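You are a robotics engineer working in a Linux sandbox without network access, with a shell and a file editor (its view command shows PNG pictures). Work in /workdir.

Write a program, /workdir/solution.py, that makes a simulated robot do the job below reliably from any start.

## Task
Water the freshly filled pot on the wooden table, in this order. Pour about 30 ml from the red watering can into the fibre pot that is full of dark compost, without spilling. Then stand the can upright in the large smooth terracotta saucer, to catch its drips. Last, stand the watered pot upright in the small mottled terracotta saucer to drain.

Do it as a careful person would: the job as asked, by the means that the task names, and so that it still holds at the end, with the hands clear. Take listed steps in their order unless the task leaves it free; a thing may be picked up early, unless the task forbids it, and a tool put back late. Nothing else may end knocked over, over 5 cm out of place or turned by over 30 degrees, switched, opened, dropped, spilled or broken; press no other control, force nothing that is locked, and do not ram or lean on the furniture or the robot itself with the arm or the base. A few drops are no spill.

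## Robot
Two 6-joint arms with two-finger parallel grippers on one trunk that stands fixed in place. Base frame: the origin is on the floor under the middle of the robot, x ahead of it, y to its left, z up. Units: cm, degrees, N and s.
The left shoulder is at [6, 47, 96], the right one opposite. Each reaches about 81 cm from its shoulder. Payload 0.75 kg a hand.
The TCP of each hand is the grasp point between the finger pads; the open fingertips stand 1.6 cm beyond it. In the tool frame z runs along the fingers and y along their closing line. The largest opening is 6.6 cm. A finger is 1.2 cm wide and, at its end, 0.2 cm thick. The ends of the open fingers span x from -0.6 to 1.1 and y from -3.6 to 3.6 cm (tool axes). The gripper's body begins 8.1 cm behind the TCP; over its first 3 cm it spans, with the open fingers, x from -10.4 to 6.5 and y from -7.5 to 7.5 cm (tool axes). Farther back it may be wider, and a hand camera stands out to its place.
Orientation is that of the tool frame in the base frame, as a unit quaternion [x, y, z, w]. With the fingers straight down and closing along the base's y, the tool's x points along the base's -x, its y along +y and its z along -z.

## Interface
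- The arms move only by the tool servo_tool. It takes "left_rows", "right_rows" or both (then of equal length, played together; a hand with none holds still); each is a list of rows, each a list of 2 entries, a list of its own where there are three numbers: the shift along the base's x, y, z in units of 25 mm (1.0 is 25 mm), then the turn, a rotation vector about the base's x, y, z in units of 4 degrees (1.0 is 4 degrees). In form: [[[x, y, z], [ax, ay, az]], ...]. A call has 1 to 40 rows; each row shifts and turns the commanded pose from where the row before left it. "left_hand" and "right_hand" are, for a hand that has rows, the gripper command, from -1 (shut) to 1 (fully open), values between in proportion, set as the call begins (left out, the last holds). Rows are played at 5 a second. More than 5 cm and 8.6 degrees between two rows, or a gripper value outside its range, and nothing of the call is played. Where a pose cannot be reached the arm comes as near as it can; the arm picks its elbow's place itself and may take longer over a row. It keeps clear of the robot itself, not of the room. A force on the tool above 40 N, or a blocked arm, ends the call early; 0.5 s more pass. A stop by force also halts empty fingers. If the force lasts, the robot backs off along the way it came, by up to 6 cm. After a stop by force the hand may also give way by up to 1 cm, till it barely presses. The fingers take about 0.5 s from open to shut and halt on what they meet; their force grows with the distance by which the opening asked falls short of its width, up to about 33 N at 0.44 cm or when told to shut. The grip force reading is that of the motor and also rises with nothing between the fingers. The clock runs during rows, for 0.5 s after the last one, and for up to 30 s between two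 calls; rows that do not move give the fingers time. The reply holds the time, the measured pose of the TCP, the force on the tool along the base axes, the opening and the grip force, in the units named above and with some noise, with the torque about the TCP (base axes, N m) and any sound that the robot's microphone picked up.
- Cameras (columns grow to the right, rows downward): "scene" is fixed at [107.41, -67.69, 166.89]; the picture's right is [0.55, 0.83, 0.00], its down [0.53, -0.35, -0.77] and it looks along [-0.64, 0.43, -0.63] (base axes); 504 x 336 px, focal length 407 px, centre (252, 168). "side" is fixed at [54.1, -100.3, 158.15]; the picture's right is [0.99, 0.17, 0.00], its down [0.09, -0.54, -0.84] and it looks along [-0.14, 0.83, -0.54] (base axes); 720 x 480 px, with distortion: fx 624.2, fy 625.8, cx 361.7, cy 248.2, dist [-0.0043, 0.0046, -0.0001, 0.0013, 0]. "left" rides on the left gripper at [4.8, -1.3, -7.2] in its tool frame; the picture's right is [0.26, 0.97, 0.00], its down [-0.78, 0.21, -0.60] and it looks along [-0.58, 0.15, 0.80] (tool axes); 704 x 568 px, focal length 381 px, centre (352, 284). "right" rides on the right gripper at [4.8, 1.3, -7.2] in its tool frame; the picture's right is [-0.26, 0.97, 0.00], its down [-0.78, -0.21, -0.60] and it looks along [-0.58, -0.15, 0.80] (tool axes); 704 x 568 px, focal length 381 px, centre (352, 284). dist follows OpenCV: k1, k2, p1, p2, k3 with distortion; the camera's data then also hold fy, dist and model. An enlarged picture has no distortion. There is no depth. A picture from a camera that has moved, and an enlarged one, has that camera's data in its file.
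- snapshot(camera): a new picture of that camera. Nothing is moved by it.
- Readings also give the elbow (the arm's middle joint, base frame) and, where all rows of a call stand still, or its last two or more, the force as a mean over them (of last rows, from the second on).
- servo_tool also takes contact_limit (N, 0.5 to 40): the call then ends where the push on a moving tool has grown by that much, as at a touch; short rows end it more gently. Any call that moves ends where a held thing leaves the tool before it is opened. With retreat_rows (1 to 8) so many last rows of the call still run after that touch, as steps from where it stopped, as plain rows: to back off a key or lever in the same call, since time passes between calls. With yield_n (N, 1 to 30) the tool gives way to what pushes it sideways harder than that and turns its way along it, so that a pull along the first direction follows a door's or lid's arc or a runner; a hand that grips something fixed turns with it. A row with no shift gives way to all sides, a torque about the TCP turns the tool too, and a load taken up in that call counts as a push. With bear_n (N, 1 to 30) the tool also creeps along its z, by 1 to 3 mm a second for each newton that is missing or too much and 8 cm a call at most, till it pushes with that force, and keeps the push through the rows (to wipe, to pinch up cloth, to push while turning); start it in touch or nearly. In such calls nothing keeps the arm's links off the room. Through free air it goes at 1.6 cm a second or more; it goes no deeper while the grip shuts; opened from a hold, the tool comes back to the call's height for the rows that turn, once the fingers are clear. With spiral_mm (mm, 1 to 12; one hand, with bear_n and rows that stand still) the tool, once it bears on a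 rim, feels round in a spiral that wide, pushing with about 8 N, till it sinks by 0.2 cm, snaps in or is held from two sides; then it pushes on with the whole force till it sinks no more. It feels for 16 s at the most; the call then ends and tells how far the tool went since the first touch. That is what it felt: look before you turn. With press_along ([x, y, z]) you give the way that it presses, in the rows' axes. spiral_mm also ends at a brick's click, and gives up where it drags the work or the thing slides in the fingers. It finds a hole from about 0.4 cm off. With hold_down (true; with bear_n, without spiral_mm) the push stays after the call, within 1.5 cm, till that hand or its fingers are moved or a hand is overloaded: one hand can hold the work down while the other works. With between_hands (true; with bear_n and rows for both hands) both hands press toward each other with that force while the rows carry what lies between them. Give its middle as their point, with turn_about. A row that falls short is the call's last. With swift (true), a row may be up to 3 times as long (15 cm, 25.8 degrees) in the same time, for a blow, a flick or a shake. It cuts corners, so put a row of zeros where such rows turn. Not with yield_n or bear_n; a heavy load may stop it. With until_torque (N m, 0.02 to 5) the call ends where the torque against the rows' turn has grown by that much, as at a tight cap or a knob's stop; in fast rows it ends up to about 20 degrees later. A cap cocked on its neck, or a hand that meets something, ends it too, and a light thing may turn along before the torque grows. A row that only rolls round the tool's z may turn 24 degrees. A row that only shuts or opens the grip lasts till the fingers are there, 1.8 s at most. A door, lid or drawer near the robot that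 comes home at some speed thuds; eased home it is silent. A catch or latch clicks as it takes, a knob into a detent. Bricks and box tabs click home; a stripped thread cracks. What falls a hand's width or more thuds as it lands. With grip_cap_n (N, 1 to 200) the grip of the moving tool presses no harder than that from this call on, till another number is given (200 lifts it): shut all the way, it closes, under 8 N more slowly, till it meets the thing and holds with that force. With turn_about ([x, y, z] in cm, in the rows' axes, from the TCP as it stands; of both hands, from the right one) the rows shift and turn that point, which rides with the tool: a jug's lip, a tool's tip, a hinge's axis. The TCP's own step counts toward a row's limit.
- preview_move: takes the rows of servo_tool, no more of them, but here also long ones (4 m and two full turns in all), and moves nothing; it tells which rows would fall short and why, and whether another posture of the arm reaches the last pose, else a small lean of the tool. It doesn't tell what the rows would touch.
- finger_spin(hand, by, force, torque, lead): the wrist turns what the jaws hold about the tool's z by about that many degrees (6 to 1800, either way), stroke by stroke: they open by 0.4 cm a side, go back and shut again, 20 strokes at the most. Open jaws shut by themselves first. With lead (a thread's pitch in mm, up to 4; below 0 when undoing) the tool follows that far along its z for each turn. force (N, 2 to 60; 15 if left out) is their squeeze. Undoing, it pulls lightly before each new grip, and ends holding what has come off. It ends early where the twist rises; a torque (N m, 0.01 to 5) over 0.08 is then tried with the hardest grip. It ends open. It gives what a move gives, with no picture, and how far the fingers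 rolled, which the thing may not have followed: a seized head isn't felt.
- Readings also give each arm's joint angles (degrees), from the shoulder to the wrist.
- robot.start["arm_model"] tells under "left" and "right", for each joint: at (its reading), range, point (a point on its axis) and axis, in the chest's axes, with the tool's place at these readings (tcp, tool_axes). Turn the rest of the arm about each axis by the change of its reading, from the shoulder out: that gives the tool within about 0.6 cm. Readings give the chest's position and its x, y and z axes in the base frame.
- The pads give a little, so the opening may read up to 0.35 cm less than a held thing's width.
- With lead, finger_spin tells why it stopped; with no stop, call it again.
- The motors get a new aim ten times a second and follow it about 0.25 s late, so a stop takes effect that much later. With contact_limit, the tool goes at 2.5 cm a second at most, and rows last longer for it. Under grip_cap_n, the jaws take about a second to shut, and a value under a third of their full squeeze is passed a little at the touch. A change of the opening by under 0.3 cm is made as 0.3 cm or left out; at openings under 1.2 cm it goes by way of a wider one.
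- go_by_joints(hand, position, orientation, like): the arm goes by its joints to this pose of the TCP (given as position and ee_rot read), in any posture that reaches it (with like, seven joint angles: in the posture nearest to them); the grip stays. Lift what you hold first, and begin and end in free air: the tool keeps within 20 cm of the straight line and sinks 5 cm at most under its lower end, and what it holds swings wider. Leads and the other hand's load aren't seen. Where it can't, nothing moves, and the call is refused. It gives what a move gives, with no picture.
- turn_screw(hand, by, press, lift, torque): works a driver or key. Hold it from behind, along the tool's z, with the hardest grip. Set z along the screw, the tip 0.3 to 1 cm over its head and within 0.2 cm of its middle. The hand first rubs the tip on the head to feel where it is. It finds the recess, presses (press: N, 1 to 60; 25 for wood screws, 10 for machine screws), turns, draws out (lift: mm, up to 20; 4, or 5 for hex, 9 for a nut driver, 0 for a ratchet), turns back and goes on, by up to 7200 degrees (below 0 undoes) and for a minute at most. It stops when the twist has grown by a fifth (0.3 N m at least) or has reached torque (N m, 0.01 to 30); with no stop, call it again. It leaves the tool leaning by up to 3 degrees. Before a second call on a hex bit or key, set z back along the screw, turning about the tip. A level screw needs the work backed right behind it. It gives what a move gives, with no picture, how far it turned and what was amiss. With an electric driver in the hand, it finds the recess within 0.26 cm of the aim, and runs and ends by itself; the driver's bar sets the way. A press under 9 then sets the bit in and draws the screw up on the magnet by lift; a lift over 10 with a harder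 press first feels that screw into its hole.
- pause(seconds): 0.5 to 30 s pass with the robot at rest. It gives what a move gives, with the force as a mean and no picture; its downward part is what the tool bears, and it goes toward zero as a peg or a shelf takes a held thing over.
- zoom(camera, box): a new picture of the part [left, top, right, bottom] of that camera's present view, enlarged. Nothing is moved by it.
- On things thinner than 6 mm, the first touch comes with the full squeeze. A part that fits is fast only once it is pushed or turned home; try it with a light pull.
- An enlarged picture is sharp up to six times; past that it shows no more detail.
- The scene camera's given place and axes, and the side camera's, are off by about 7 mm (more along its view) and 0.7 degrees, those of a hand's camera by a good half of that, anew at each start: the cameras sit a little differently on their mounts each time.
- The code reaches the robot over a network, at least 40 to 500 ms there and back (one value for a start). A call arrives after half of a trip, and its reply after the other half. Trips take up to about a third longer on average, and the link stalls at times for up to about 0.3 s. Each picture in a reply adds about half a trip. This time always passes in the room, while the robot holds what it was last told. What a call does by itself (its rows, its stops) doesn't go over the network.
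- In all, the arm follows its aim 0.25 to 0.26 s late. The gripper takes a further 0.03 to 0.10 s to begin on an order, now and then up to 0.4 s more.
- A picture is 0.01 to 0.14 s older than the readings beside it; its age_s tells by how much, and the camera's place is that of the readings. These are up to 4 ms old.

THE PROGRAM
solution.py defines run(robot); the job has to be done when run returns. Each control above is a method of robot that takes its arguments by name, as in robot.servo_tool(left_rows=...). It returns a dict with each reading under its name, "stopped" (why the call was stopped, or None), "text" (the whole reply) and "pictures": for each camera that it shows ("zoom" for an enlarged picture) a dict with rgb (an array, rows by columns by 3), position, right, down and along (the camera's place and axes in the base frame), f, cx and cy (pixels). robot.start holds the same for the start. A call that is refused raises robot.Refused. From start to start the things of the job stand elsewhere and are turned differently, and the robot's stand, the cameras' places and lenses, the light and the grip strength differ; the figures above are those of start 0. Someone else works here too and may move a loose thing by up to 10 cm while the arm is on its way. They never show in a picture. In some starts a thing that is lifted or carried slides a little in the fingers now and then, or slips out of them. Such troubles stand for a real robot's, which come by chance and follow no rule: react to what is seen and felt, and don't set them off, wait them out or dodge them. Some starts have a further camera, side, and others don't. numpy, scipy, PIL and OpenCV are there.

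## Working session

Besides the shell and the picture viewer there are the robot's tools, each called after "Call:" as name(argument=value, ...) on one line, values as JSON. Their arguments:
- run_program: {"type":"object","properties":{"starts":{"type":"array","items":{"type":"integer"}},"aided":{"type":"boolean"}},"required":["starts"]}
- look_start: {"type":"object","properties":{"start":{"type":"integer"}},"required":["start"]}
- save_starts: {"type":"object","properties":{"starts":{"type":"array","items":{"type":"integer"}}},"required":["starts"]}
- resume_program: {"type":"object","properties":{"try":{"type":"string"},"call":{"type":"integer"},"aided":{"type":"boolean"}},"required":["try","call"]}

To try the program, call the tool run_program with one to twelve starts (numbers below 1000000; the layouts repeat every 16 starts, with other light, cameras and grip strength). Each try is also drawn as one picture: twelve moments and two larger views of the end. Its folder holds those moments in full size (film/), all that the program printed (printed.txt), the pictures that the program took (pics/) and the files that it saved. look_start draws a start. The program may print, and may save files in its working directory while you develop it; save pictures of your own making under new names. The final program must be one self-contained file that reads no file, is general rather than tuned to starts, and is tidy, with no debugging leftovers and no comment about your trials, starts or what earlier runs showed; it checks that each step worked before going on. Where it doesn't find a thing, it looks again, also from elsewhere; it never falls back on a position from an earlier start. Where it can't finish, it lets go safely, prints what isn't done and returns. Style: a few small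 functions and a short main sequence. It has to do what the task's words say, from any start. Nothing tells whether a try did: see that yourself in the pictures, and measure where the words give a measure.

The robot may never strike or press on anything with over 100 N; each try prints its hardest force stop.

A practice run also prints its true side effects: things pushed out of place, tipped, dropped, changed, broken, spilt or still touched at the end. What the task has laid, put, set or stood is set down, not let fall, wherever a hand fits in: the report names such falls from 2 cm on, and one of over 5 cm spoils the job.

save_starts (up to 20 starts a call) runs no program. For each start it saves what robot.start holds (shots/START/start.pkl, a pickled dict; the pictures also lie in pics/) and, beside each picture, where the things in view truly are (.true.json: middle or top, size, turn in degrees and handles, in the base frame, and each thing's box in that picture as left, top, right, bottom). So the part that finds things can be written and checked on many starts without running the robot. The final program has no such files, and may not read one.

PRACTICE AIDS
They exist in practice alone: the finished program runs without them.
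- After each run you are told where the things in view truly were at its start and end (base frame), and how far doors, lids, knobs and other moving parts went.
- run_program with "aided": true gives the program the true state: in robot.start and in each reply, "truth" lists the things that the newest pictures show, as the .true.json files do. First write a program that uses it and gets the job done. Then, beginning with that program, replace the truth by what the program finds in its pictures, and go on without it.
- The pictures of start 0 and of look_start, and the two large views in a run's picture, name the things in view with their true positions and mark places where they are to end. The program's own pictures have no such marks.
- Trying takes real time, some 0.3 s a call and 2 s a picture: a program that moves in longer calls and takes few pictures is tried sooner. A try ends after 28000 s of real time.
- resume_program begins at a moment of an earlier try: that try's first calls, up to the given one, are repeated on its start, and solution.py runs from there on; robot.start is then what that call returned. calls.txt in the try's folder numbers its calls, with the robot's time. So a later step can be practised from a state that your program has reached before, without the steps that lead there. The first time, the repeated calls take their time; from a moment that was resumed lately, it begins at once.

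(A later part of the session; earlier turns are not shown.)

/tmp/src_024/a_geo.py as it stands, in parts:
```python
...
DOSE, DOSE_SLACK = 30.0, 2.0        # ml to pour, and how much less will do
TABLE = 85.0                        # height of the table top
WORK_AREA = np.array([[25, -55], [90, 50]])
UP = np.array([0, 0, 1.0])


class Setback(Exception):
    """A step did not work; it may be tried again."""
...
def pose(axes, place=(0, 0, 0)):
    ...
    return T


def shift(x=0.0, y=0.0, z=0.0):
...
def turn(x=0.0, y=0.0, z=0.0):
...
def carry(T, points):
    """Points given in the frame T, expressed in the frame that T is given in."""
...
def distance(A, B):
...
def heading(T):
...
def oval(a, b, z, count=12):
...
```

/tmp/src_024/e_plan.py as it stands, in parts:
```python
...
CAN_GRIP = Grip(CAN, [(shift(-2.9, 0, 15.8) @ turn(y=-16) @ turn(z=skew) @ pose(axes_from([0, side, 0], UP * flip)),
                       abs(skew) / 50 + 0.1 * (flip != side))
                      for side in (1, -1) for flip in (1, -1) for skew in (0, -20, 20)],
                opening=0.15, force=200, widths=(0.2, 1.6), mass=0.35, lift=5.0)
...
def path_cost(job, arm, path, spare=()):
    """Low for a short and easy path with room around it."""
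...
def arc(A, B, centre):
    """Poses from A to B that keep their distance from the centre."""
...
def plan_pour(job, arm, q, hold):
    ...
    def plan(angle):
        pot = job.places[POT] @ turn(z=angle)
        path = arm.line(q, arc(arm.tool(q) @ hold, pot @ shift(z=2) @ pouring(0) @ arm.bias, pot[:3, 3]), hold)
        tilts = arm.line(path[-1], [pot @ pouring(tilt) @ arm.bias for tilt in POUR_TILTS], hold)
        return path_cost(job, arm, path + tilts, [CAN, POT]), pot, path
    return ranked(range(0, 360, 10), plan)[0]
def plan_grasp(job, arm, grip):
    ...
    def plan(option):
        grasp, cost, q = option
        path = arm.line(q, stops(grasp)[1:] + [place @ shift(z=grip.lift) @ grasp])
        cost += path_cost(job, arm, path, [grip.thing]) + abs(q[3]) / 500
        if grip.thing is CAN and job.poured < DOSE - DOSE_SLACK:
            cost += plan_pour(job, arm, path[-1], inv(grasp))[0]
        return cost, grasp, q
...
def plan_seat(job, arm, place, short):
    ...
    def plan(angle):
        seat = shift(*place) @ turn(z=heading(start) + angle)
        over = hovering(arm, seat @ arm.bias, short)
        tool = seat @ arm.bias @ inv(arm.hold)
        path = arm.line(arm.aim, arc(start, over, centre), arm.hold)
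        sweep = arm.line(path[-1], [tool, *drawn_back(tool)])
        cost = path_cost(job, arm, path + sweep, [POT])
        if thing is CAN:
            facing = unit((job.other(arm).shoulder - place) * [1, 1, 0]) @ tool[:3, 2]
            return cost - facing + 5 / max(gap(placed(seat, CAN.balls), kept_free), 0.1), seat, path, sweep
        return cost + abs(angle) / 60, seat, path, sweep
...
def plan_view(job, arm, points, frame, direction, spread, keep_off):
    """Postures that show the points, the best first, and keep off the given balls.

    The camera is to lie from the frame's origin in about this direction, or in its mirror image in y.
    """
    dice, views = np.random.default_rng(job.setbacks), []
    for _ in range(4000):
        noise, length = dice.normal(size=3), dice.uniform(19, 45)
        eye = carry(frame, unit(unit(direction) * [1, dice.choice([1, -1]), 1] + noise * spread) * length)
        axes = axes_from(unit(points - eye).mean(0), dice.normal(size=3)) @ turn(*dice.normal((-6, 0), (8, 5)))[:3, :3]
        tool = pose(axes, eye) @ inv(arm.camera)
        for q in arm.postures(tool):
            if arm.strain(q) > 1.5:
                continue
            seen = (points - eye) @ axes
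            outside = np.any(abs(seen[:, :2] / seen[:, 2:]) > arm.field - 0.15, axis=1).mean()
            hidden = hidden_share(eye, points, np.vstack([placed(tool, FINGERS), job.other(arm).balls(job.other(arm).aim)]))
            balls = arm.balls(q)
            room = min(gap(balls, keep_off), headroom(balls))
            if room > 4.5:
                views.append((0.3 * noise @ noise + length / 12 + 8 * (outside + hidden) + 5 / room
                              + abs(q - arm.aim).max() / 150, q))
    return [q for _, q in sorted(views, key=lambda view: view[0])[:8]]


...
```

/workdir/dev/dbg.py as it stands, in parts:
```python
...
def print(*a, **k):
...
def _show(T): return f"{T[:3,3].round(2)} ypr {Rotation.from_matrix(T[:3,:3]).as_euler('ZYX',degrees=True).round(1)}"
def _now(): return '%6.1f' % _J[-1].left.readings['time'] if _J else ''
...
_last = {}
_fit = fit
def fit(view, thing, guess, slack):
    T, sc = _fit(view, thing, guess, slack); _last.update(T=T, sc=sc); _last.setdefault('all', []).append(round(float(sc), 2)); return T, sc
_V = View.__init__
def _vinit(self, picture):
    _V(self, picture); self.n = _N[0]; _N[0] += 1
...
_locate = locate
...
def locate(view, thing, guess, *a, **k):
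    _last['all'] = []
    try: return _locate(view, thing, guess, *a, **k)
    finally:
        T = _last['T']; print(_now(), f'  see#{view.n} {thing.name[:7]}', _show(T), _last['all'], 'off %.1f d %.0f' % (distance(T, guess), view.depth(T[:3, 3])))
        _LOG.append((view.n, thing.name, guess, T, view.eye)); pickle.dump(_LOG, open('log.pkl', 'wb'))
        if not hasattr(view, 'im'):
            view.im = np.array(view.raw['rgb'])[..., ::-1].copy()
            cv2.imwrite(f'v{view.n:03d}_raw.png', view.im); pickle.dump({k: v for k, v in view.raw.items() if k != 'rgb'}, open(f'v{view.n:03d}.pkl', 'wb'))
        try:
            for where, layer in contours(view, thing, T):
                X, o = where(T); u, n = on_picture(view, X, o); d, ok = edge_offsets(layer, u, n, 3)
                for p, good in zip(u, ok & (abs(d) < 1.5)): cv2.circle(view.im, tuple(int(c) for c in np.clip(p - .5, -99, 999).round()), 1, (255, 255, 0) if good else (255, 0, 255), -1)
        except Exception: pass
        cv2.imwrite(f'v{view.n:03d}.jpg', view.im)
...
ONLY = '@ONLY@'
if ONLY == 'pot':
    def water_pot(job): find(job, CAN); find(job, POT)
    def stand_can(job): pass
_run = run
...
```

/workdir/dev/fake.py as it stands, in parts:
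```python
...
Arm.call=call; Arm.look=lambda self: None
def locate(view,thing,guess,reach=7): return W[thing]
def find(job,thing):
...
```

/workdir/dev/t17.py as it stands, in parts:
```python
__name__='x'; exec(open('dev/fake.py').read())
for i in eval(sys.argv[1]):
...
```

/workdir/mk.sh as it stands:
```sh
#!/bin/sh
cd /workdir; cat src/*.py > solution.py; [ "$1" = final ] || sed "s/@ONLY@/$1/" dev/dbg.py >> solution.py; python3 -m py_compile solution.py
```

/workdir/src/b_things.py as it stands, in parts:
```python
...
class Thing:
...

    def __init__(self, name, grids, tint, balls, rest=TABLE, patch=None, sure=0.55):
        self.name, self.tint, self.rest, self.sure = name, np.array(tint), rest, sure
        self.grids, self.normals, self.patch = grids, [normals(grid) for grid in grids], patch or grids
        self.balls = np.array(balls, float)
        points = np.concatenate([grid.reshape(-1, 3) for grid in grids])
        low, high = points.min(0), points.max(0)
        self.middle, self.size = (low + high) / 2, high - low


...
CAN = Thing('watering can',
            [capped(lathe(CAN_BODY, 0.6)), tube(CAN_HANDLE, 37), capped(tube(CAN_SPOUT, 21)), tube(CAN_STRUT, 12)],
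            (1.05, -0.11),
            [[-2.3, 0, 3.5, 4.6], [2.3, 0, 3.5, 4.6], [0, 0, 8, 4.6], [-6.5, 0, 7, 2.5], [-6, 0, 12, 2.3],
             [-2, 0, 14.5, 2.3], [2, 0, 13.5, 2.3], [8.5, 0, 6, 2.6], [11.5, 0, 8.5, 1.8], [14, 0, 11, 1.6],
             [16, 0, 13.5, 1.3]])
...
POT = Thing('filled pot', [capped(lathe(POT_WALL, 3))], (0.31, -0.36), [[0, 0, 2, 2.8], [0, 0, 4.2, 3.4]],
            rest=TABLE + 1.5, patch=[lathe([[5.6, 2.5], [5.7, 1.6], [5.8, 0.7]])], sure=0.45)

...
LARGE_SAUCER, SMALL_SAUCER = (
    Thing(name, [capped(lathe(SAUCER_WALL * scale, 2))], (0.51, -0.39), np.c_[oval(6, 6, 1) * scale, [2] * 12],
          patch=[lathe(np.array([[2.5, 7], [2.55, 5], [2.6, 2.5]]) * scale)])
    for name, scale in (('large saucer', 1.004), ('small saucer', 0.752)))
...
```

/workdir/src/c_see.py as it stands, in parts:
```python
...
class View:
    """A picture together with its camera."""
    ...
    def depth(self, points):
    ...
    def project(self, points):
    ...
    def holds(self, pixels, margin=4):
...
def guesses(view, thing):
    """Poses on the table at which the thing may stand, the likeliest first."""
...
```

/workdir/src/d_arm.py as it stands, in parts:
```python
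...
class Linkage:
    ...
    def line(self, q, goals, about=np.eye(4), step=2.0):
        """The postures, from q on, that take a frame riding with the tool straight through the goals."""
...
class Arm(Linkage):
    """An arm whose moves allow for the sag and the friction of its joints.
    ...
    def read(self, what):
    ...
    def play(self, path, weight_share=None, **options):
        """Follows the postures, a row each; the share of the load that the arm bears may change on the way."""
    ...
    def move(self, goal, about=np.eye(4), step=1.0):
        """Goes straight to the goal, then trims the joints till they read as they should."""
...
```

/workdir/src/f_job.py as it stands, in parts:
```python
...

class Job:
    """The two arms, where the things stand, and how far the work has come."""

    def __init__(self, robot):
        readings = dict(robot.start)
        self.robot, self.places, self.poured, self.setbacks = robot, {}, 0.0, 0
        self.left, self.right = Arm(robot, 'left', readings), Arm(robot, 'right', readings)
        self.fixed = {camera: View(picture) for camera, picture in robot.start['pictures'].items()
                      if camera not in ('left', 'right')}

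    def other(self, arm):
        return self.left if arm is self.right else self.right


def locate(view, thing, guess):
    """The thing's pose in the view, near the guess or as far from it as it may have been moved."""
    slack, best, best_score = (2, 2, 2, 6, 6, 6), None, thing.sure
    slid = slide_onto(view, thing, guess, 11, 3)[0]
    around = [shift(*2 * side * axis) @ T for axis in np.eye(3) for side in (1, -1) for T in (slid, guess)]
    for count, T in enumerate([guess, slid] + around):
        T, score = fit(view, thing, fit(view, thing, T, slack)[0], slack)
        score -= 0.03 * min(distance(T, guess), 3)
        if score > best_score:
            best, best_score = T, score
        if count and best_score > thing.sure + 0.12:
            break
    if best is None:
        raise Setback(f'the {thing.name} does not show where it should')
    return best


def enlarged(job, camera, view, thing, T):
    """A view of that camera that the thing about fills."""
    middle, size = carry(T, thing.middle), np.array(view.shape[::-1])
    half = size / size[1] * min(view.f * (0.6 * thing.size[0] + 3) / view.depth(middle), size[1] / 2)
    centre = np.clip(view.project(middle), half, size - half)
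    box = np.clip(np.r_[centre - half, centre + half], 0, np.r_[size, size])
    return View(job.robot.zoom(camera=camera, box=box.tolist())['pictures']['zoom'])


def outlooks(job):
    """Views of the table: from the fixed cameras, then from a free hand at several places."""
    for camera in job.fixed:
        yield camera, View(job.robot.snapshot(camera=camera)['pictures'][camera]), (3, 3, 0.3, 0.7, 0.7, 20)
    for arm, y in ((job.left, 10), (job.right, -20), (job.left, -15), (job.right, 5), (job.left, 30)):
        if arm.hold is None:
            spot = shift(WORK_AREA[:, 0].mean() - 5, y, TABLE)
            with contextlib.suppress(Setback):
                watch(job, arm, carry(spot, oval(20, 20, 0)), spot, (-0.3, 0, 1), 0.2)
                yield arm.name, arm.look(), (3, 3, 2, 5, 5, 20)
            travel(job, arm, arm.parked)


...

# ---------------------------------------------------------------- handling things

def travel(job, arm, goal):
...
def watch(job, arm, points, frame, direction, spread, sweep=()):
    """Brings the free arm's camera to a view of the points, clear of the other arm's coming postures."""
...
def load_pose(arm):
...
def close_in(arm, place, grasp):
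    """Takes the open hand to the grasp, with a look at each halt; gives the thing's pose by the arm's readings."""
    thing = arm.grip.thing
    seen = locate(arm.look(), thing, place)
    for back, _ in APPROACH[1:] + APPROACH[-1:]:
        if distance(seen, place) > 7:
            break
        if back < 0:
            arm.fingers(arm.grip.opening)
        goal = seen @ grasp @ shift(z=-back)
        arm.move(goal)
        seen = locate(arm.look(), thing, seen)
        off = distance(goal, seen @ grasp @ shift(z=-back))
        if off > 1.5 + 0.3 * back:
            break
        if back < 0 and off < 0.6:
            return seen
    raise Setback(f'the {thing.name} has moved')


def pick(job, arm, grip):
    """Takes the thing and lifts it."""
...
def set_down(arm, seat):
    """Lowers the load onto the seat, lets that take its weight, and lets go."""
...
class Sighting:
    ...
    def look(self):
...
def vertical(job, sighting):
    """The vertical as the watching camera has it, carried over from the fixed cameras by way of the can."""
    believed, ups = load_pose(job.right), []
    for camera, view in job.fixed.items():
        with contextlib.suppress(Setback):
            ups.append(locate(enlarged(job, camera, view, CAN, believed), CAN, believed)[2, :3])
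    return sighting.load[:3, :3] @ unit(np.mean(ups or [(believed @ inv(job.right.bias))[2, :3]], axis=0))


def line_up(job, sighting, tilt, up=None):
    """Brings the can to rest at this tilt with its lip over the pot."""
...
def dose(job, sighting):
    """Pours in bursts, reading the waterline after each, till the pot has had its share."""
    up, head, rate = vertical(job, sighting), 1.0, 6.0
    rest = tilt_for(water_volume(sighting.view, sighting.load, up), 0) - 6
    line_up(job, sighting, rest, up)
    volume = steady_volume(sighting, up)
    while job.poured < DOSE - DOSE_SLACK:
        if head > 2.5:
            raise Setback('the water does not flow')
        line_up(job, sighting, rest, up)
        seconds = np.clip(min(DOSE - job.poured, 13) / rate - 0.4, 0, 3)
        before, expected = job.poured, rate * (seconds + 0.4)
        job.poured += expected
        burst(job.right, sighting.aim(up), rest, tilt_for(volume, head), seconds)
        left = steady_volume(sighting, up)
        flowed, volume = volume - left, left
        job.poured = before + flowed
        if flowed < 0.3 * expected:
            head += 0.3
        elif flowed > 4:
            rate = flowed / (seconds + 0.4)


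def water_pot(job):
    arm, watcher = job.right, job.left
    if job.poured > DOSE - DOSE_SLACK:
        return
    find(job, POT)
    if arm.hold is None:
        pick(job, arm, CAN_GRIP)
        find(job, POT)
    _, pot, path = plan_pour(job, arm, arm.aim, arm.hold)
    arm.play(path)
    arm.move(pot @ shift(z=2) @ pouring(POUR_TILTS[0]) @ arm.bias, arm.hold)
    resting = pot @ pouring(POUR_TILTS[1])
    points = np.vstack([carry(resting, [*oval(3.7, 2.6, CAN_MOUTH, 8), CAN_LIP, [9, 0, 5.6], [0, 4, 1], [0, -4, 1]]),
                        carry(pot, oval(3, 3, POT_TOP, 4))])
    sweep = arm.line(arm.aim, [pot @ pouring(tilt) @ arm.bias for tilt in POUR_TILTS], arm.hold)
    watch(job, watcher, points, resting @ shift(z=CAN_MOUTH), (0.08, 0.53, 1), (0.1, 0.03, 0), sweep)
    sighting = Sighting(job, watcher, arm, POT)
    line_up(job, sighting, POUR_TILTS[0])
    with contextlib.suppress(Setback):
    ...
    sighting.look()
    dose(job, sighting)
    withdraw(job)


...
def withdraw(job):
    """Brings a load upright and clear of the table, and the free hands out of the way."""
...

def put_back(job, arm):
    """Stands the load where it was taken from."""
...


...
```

```bash
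cd /workdir && python3 - <<'E'
import re
s=open('src/f_job.py').read()

old=s[s.index("class Job:"):s.index("def locate(")]
new='''class Job:
    """The two arms, where the things stand, and how far the work has come."""

    def __init__(self, robot):
        readings = dict(robot.start)
        self.robot, self.places, self.poured = robot, {}, 0.0
        self.setbacks, self.dice = 0, np.random.default_rng(0)
        self.left, self.right = Arm(robot, 'left', readings), Arm(robot, 'right', readings)
        self.fixed = {camera: View(picture) for camera, picture in robot.start['pictures'].items()
                      if camera not in ('left', 'right')}

    def other(self, arm):
        return self.left if arm is self.right else self.right

    def whim(self):
        """A chance cost, once a step has had setbacks, so that its next plan differs from the last."""
        return self.dice.uniform(0, 0.5 * self.setbacks)


'''
s=s.replace(old,new)

old=s[s.index("def enlarged("):s.index("# ---------------------------------------------------------------- handling things")]
new='''def enlarged(job, camera, thing, T):
    """A view of that fixed camera that the thing about fills."""
    view = job.fixed[camera]
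    middle, size = carry(T, thing.middle), np.array(view.shape[::-1])
    half = size / size[1] * min(view.f * (0.6 * thing.size[0] + 3) / view.depth(middle), size[1] / 2)
    centre = np.clip(view.project(middle), half, size - half)
    box = np.clip(np.r_[centre - half, centre + half], 0, np.r_[size, size])
    return View(job.robot.zoom(camera=camera, box=box.tolist())['pictures']['zoom'])


def fixed_matches(job, thing):
    """The poses and scores of what looks most like the thing to the fixed cameras."""
    slack, found = (3, 3, 0.3, 0.7, 0.7, 20), []
    for camera in job.fixed:
        view = View(job.robot.snapshot(camera=camera)['pictures'][camera])
        found += [(*fit(view, thing, T, slack), camera) for T in guesses(view, thing)]
    found.sort(key=lambda match: -match[1])
    return [fit(enlarged(job, camera, thing, T), thing, T, slack) for T, _, camera in found[:2]]


def hand_matches(job, thing, spot):
    """The same as seen from above the spot by the nearer free hand, which is then parked again."""
    arm = min((job.left, job.right), key=lambda arm: (arm.hold is not None, abs(arm.shoulder[1] - spot[1])))
    try:
        watch(job, arm, oval(18, 18, TABLE) + [*spot, 0], shift(*spot, TABLE + 15), (-0.3, 0, 1), 0.3)
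    except Setback:
        return []
    view = arm.look()
    travel(job, arm, arm.parked)
    return [fit(view, thing, T, (3, 3, 2, 5, 5, 20)) for T in guesses(view, thing)]


def find(job, thing):
    """Looks for the thing, from elsewhere if need be, and notes where it stands.

    One that has been seen and is now hidden keeps its place: a hand's camera checks that before anything touches it.
    """
    last = job.places.get(thing)
    for spot in [None] + (SURVEY if last is None else [last[:2, 3]] * 2):
        matches = fixed_matches(job, thing) if spot is None else hand_matches(job, thing, spot)
        matches = [(T, score - 0.15 * (last is not None and distance(T, last) > 15)) for T, score in matches]
        T, score = max(matches, key=lambda match: match[1], default=(None, 0))
        if score > thing.sure + 0.08:
            job.places[thing] = shift(*T[:2, 3], thing.rest) @ turn(z=heading(T) if thing is CAN else 0)
            break
    if thing not in job.places:
        raise Setback(f'the {thing.name} was not found')
    return job.places[thing]


'''
s=s.replace(old,new)

s=s.replace('''        goal = seen @ grasp @ shift(z=-back)
        arm.move(goal)
        seen = locate(arm.look(), thing, seen)
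        off = distance(goal, seen @ grasp @ shift(z=-back))
''','''        arm.move(seen @ grasp @ shift(z=-back))
        seen = locate(arm.look(), thing, seen)
        off = distance(arm.pose(), seen @ grasp @ shift(z=-back))
''')
s=s.replace('''    for camera, view in job.fixed.items():
        with contextlib.suppress(Setback):
            ups.append(locate(enlarged(job, camera, view, CAN, believed), CAN, believed)[2, :3])''','''    for camera in job.fixed:
        with contextlib.suppress(Setback):
            ups.append(locate(enlarged(job, camera, CAN, believed), CAN, believed)[2, :3])''')

old=s[s.index("    while job.poured < DOSE - DOSE_SLACK:\n        if head"):s.index("        line_up(job, sighting, rest, up)\n        seconds")]
new='''    for _ in range(15):
        if job.poured > DOSE - DOSE_SLACK or head > 2.5:
            break
'''
s=s.replace(old,new)
s=s.replace('''            rate = flowed / (seconds + 0.4)

''','''            rate = flowed / (seconds + 0.4)
    if job.poured < DOSE - DOSE_SLACK:
        raise Setback('the water does not flow')


def survey(job):
    for thing in (CAN, POT, LARGE_SAUCER, SMALL_SAUCER):
        find(job, thing)

''')
s=s.replace('''    find(job, POT)
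    if arm.hold is None:
        pick(job, arm, CAN_GRIP)
        find(job, POT)
''','''    if arm.hold is None:
        pick(job, arm, CAN_GRIP)
    find(job, POT)
''')

old=s[s.index("def put_back("):]
new='''def go_back(job):
    """Withdraws, and brings a load back over the place it was taken from, where it hides nothing."""
    withdraw(job)
    for arm in (job.left, job.right):
        if arm.holds():
            centre = job.places[POT if arm.grip.thing is CAN else CAN][:3, 3]
            over = shift(z=arm.grip.lift) @ arm.origin
            arm.play(arm.line(arm.aim, arc(load_pose(arm), over, centre), arm.hold))
            arm.move(over, arm.hold)


def put_back(job):
    """Stands a load where it was taken from, and clears the hands."""
    go_back(job)
    for arm in (job.left, job.right):
        if arm.holds():
            set_down(arm, arm.origin)
    withdraw(job)


def attempt(job, step):
    """Tries the step a few times; tells why it failed, or None."""
    for job.setbacks in range(6):
        try:
            return step(job)
        except Setback as setback:
            trouble = setback
            print(f'Setback: {trouble}.')
            with contextlib.suppress(Setback):
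                go_back(job)
    return trouble


def run(robot):
    job = Job(robot)
    steps = [('finding the things', survey),
             ('watering the pot', water_pot),
             ('standing the can in the large saucer', stand_can),
             ('standing the pot in the small saucer', stand_pot)]
    for number, (_, step) in enumerate(steps):
        trouble = attempt(job, step)
        if trouble:
            attempt(job, put_back)
            print(f'Not done, as {trouble}: ' + ', '.join(name for name, _ in steps[number:]) + '.')
            return
    print(f'Done: {job.poured:.0f} ml poured, and the can and the pot stand in their saucers.')
'''
s=s.replace(old,new)
open('src/f_job.py','w').write(s)

s=open('src/a_geo.py').read()
s=s.replace("WORK_AREA = np.array([[25, -55], [90, 50]])\n","WORK_AREA = np.array([[25, -55], [90, 50]])\nSURVEY = [(52, y) for y in (10, -20, 28, -5, -35)]   # spots that a hand may look at in search of a thing\n")
open('src/a_geo.py','w').write(s)

s=open('src/b_things.py').read()
s=s.replace("patch=None, sure=0.55)","patch=None, sure=0.6)").replace("sure=0.45)","sure=0.48)")
s=s.replace("[2.6, 2.5]]) * scale)])","[2.6, 2.5]]) * scale)], sure=0.45)")
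open('src/b_things.py','w').write(s)

s=open('src/e_plan.py').read()
s=s.replace("dice, views = np.random.default_rng(job.setbacks), []","dice, views = job.dice, []")
s=s.replace("cost += path_cost(job, arm, path, [grip.thing]) + abs(q[3]) / 500","cost += path_cost(job, arm, path, [grip.thing]) + abs(q[3]) / 500 + job.whim()")
s=s.replace("cost = path_cost(job, arm, path + sweep, [POT])\n","cost = path_cost(job, arm, path + sweep, [POT]) + job.whim()\n")
s=s.replace("return path_cost(job, arm, path + tilts, [CAN, POT]), pot, path","return path_cost(job, arm, path + tilts, [CAN, POT]) + job.whim() / 2, pot, path")
open('src/e_plan.py','w').write(s)

s=open('dev/dbg.py').read()
s=s.replace("cv2.imwrite(f'v{view.n:03d}_raw.png', view.im);","cv2.imwrite(f'v{view.n:03d}_raw.png', view.im); cv2.imwrite(f'v{view.n:03d}_hid.png', np.uint8(view.hidden) * 255);")
s=s.replace('''def fit(view, thing, guess, slack):
    T, sc = _fit(view, thing, guess, slack); _last.update(T=T, sc=sc); _last.setdefault('all', []).append(round(float(sc), 2)); return T, sc''','''def fit(view, thing, guess, slack):
    T, sc = _fit(view, thing, guess, slack)
    if sc >= max(_last.setdefault('all', []), default=0): _last.update(T=T, sc=sc)
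    _last['all'].append(round(float(sc), 2)); return T, sc''')
s=s.replace('''    try: return _locate(view, thing, guess, *a, **k)
    finally:
        T = _last['T']; print(_now(), f'  see#{view.n} {thing.name[:7]}', _show(T), _last['all'],''','''    try:
        _last['T'] = _locate(view, thing, guess, *a, **k); return _last['T']
    finally:
        T = _last['T']; print(_now(), f'  see#{view.n} {thing.name[:7]}', _show(T), _last['all'][1::2],''')
s=s.replace('''if ONLY == 'pot':
    def water_pot(job): find(job, CAN); find(job, POT)
''','''if 'noside' in ONLY:
    _init = Job.__init__
    def _noside(job, robot): _init(job, robot); job.fixed.pop('side', None)
    Job.__init__ = _noside
if 'blind' in ONLY:
    def fixed_matches(job, thing): return []
if 'pot' in ONLY:
    def water_pot(job): pass
''')
open('dev/dbg.py','w').write(s)
s=open('dev/fake.py').read()
s=s.replace("def locate(view,thing,guess,reach=7)","def locate(view,thing,guess)")
open('dev/fake.py','w').write(s)
E
./mk.sh && (python3 dev/fake.py "range(0,16,2)" > /tmp/a.txt & python3 dev/fake.py "range(17,32,2)" > /tmp/b.txt; wait; cat /tmp/a.txt /tmp/b.txt)
```

```text
0 Done: 30 ml poured, and the can and the pot stand in their saucers.
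      calls 70 jumps 27 10s
2 Done: 30 ml poured, and the can and the pot stand in their saucers.
      calls 69 jumps 26 11s
4 Done: 30 ml poured, and the can and the pot stand in their saucers.
      calls 73 jumps 29 13s
6 Done: 30 ml poured, and the can and the pot stand in their saucers.
      calls 72 jumps 30 9s
8 Done: 30 ml poured, and the can and the pot stand in their saucers.
      calls 71 jumps 28 15s
10 Done: 30 ml poured, and the can and the pot stand in their saucers.
      calls 76 jumps 33 12s
12 Done: 30 ml poured, and the can and the pot stand in their saucers.
      calls 73 jumps 29 13s
14 Done: 30 ml poured, and the can and the pot stand in their saucers.
      calls 74 jumps 30 8s
watering can 3.64619390472021 -8.746996998808731
17 Done: 30 ml poured, and the can and the pot stand in their saucers.
      calls 68 jumps 25 16s
watering can 8.154598253980788 -3.5532676085295756
19 Done: 30 ml poured, and the can and the pot stand in their saucers.
      calls 69 jumps 25 9s
small saucer 4.1380710447345255 8.193397279098109
21 Done: 30 ml poured, and the can and the pot stand in their saucers.
      calls 68 jumps 24 14s
large saucer 4.670844638663627 0.8395687076559872
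23 Done: 30 ml poured, and the can and the pot stand in their saucers.
      calls 69 jumps 25 13s
small saucer 9.882892879731136 -0.2046734314482187
25 Done: 30 ml poured, and the can and the pot stand in their saucers.
      calls 74 jumps 31 6s
filled pot -3.6819167800848716 3.095990863955984
27 Done: 30 ml poured, and the can and the pot stand in their saucers.
      calls 65 jumps 22 15s
filled pot 7.363028974063534 -6.166655132419662
29 Setback: the left camera has no view of the work.
Setback: the left camera has no view of the work.
Setback: the left camera has no view of the work.
Setback: the left camera has no view of the work.
Setback: no way was found for the arm.
Setback: no way was found for the arm.
Setback: no way was found for the arm.
Setback: no way was found for the arm.
Setback: no way was found for the arm.
Setback: no way was found for the arm.
Not done, as no way was found for the arm: standing the pot in the small saucer.
      calls 86 jumps 28 15s
filled pot -5.006416124863123 -3.3565101335624314
31 Done: 30 ml poured, and the can and the pot stand in their saucers.
      calls 77 jumps 33 10s
```

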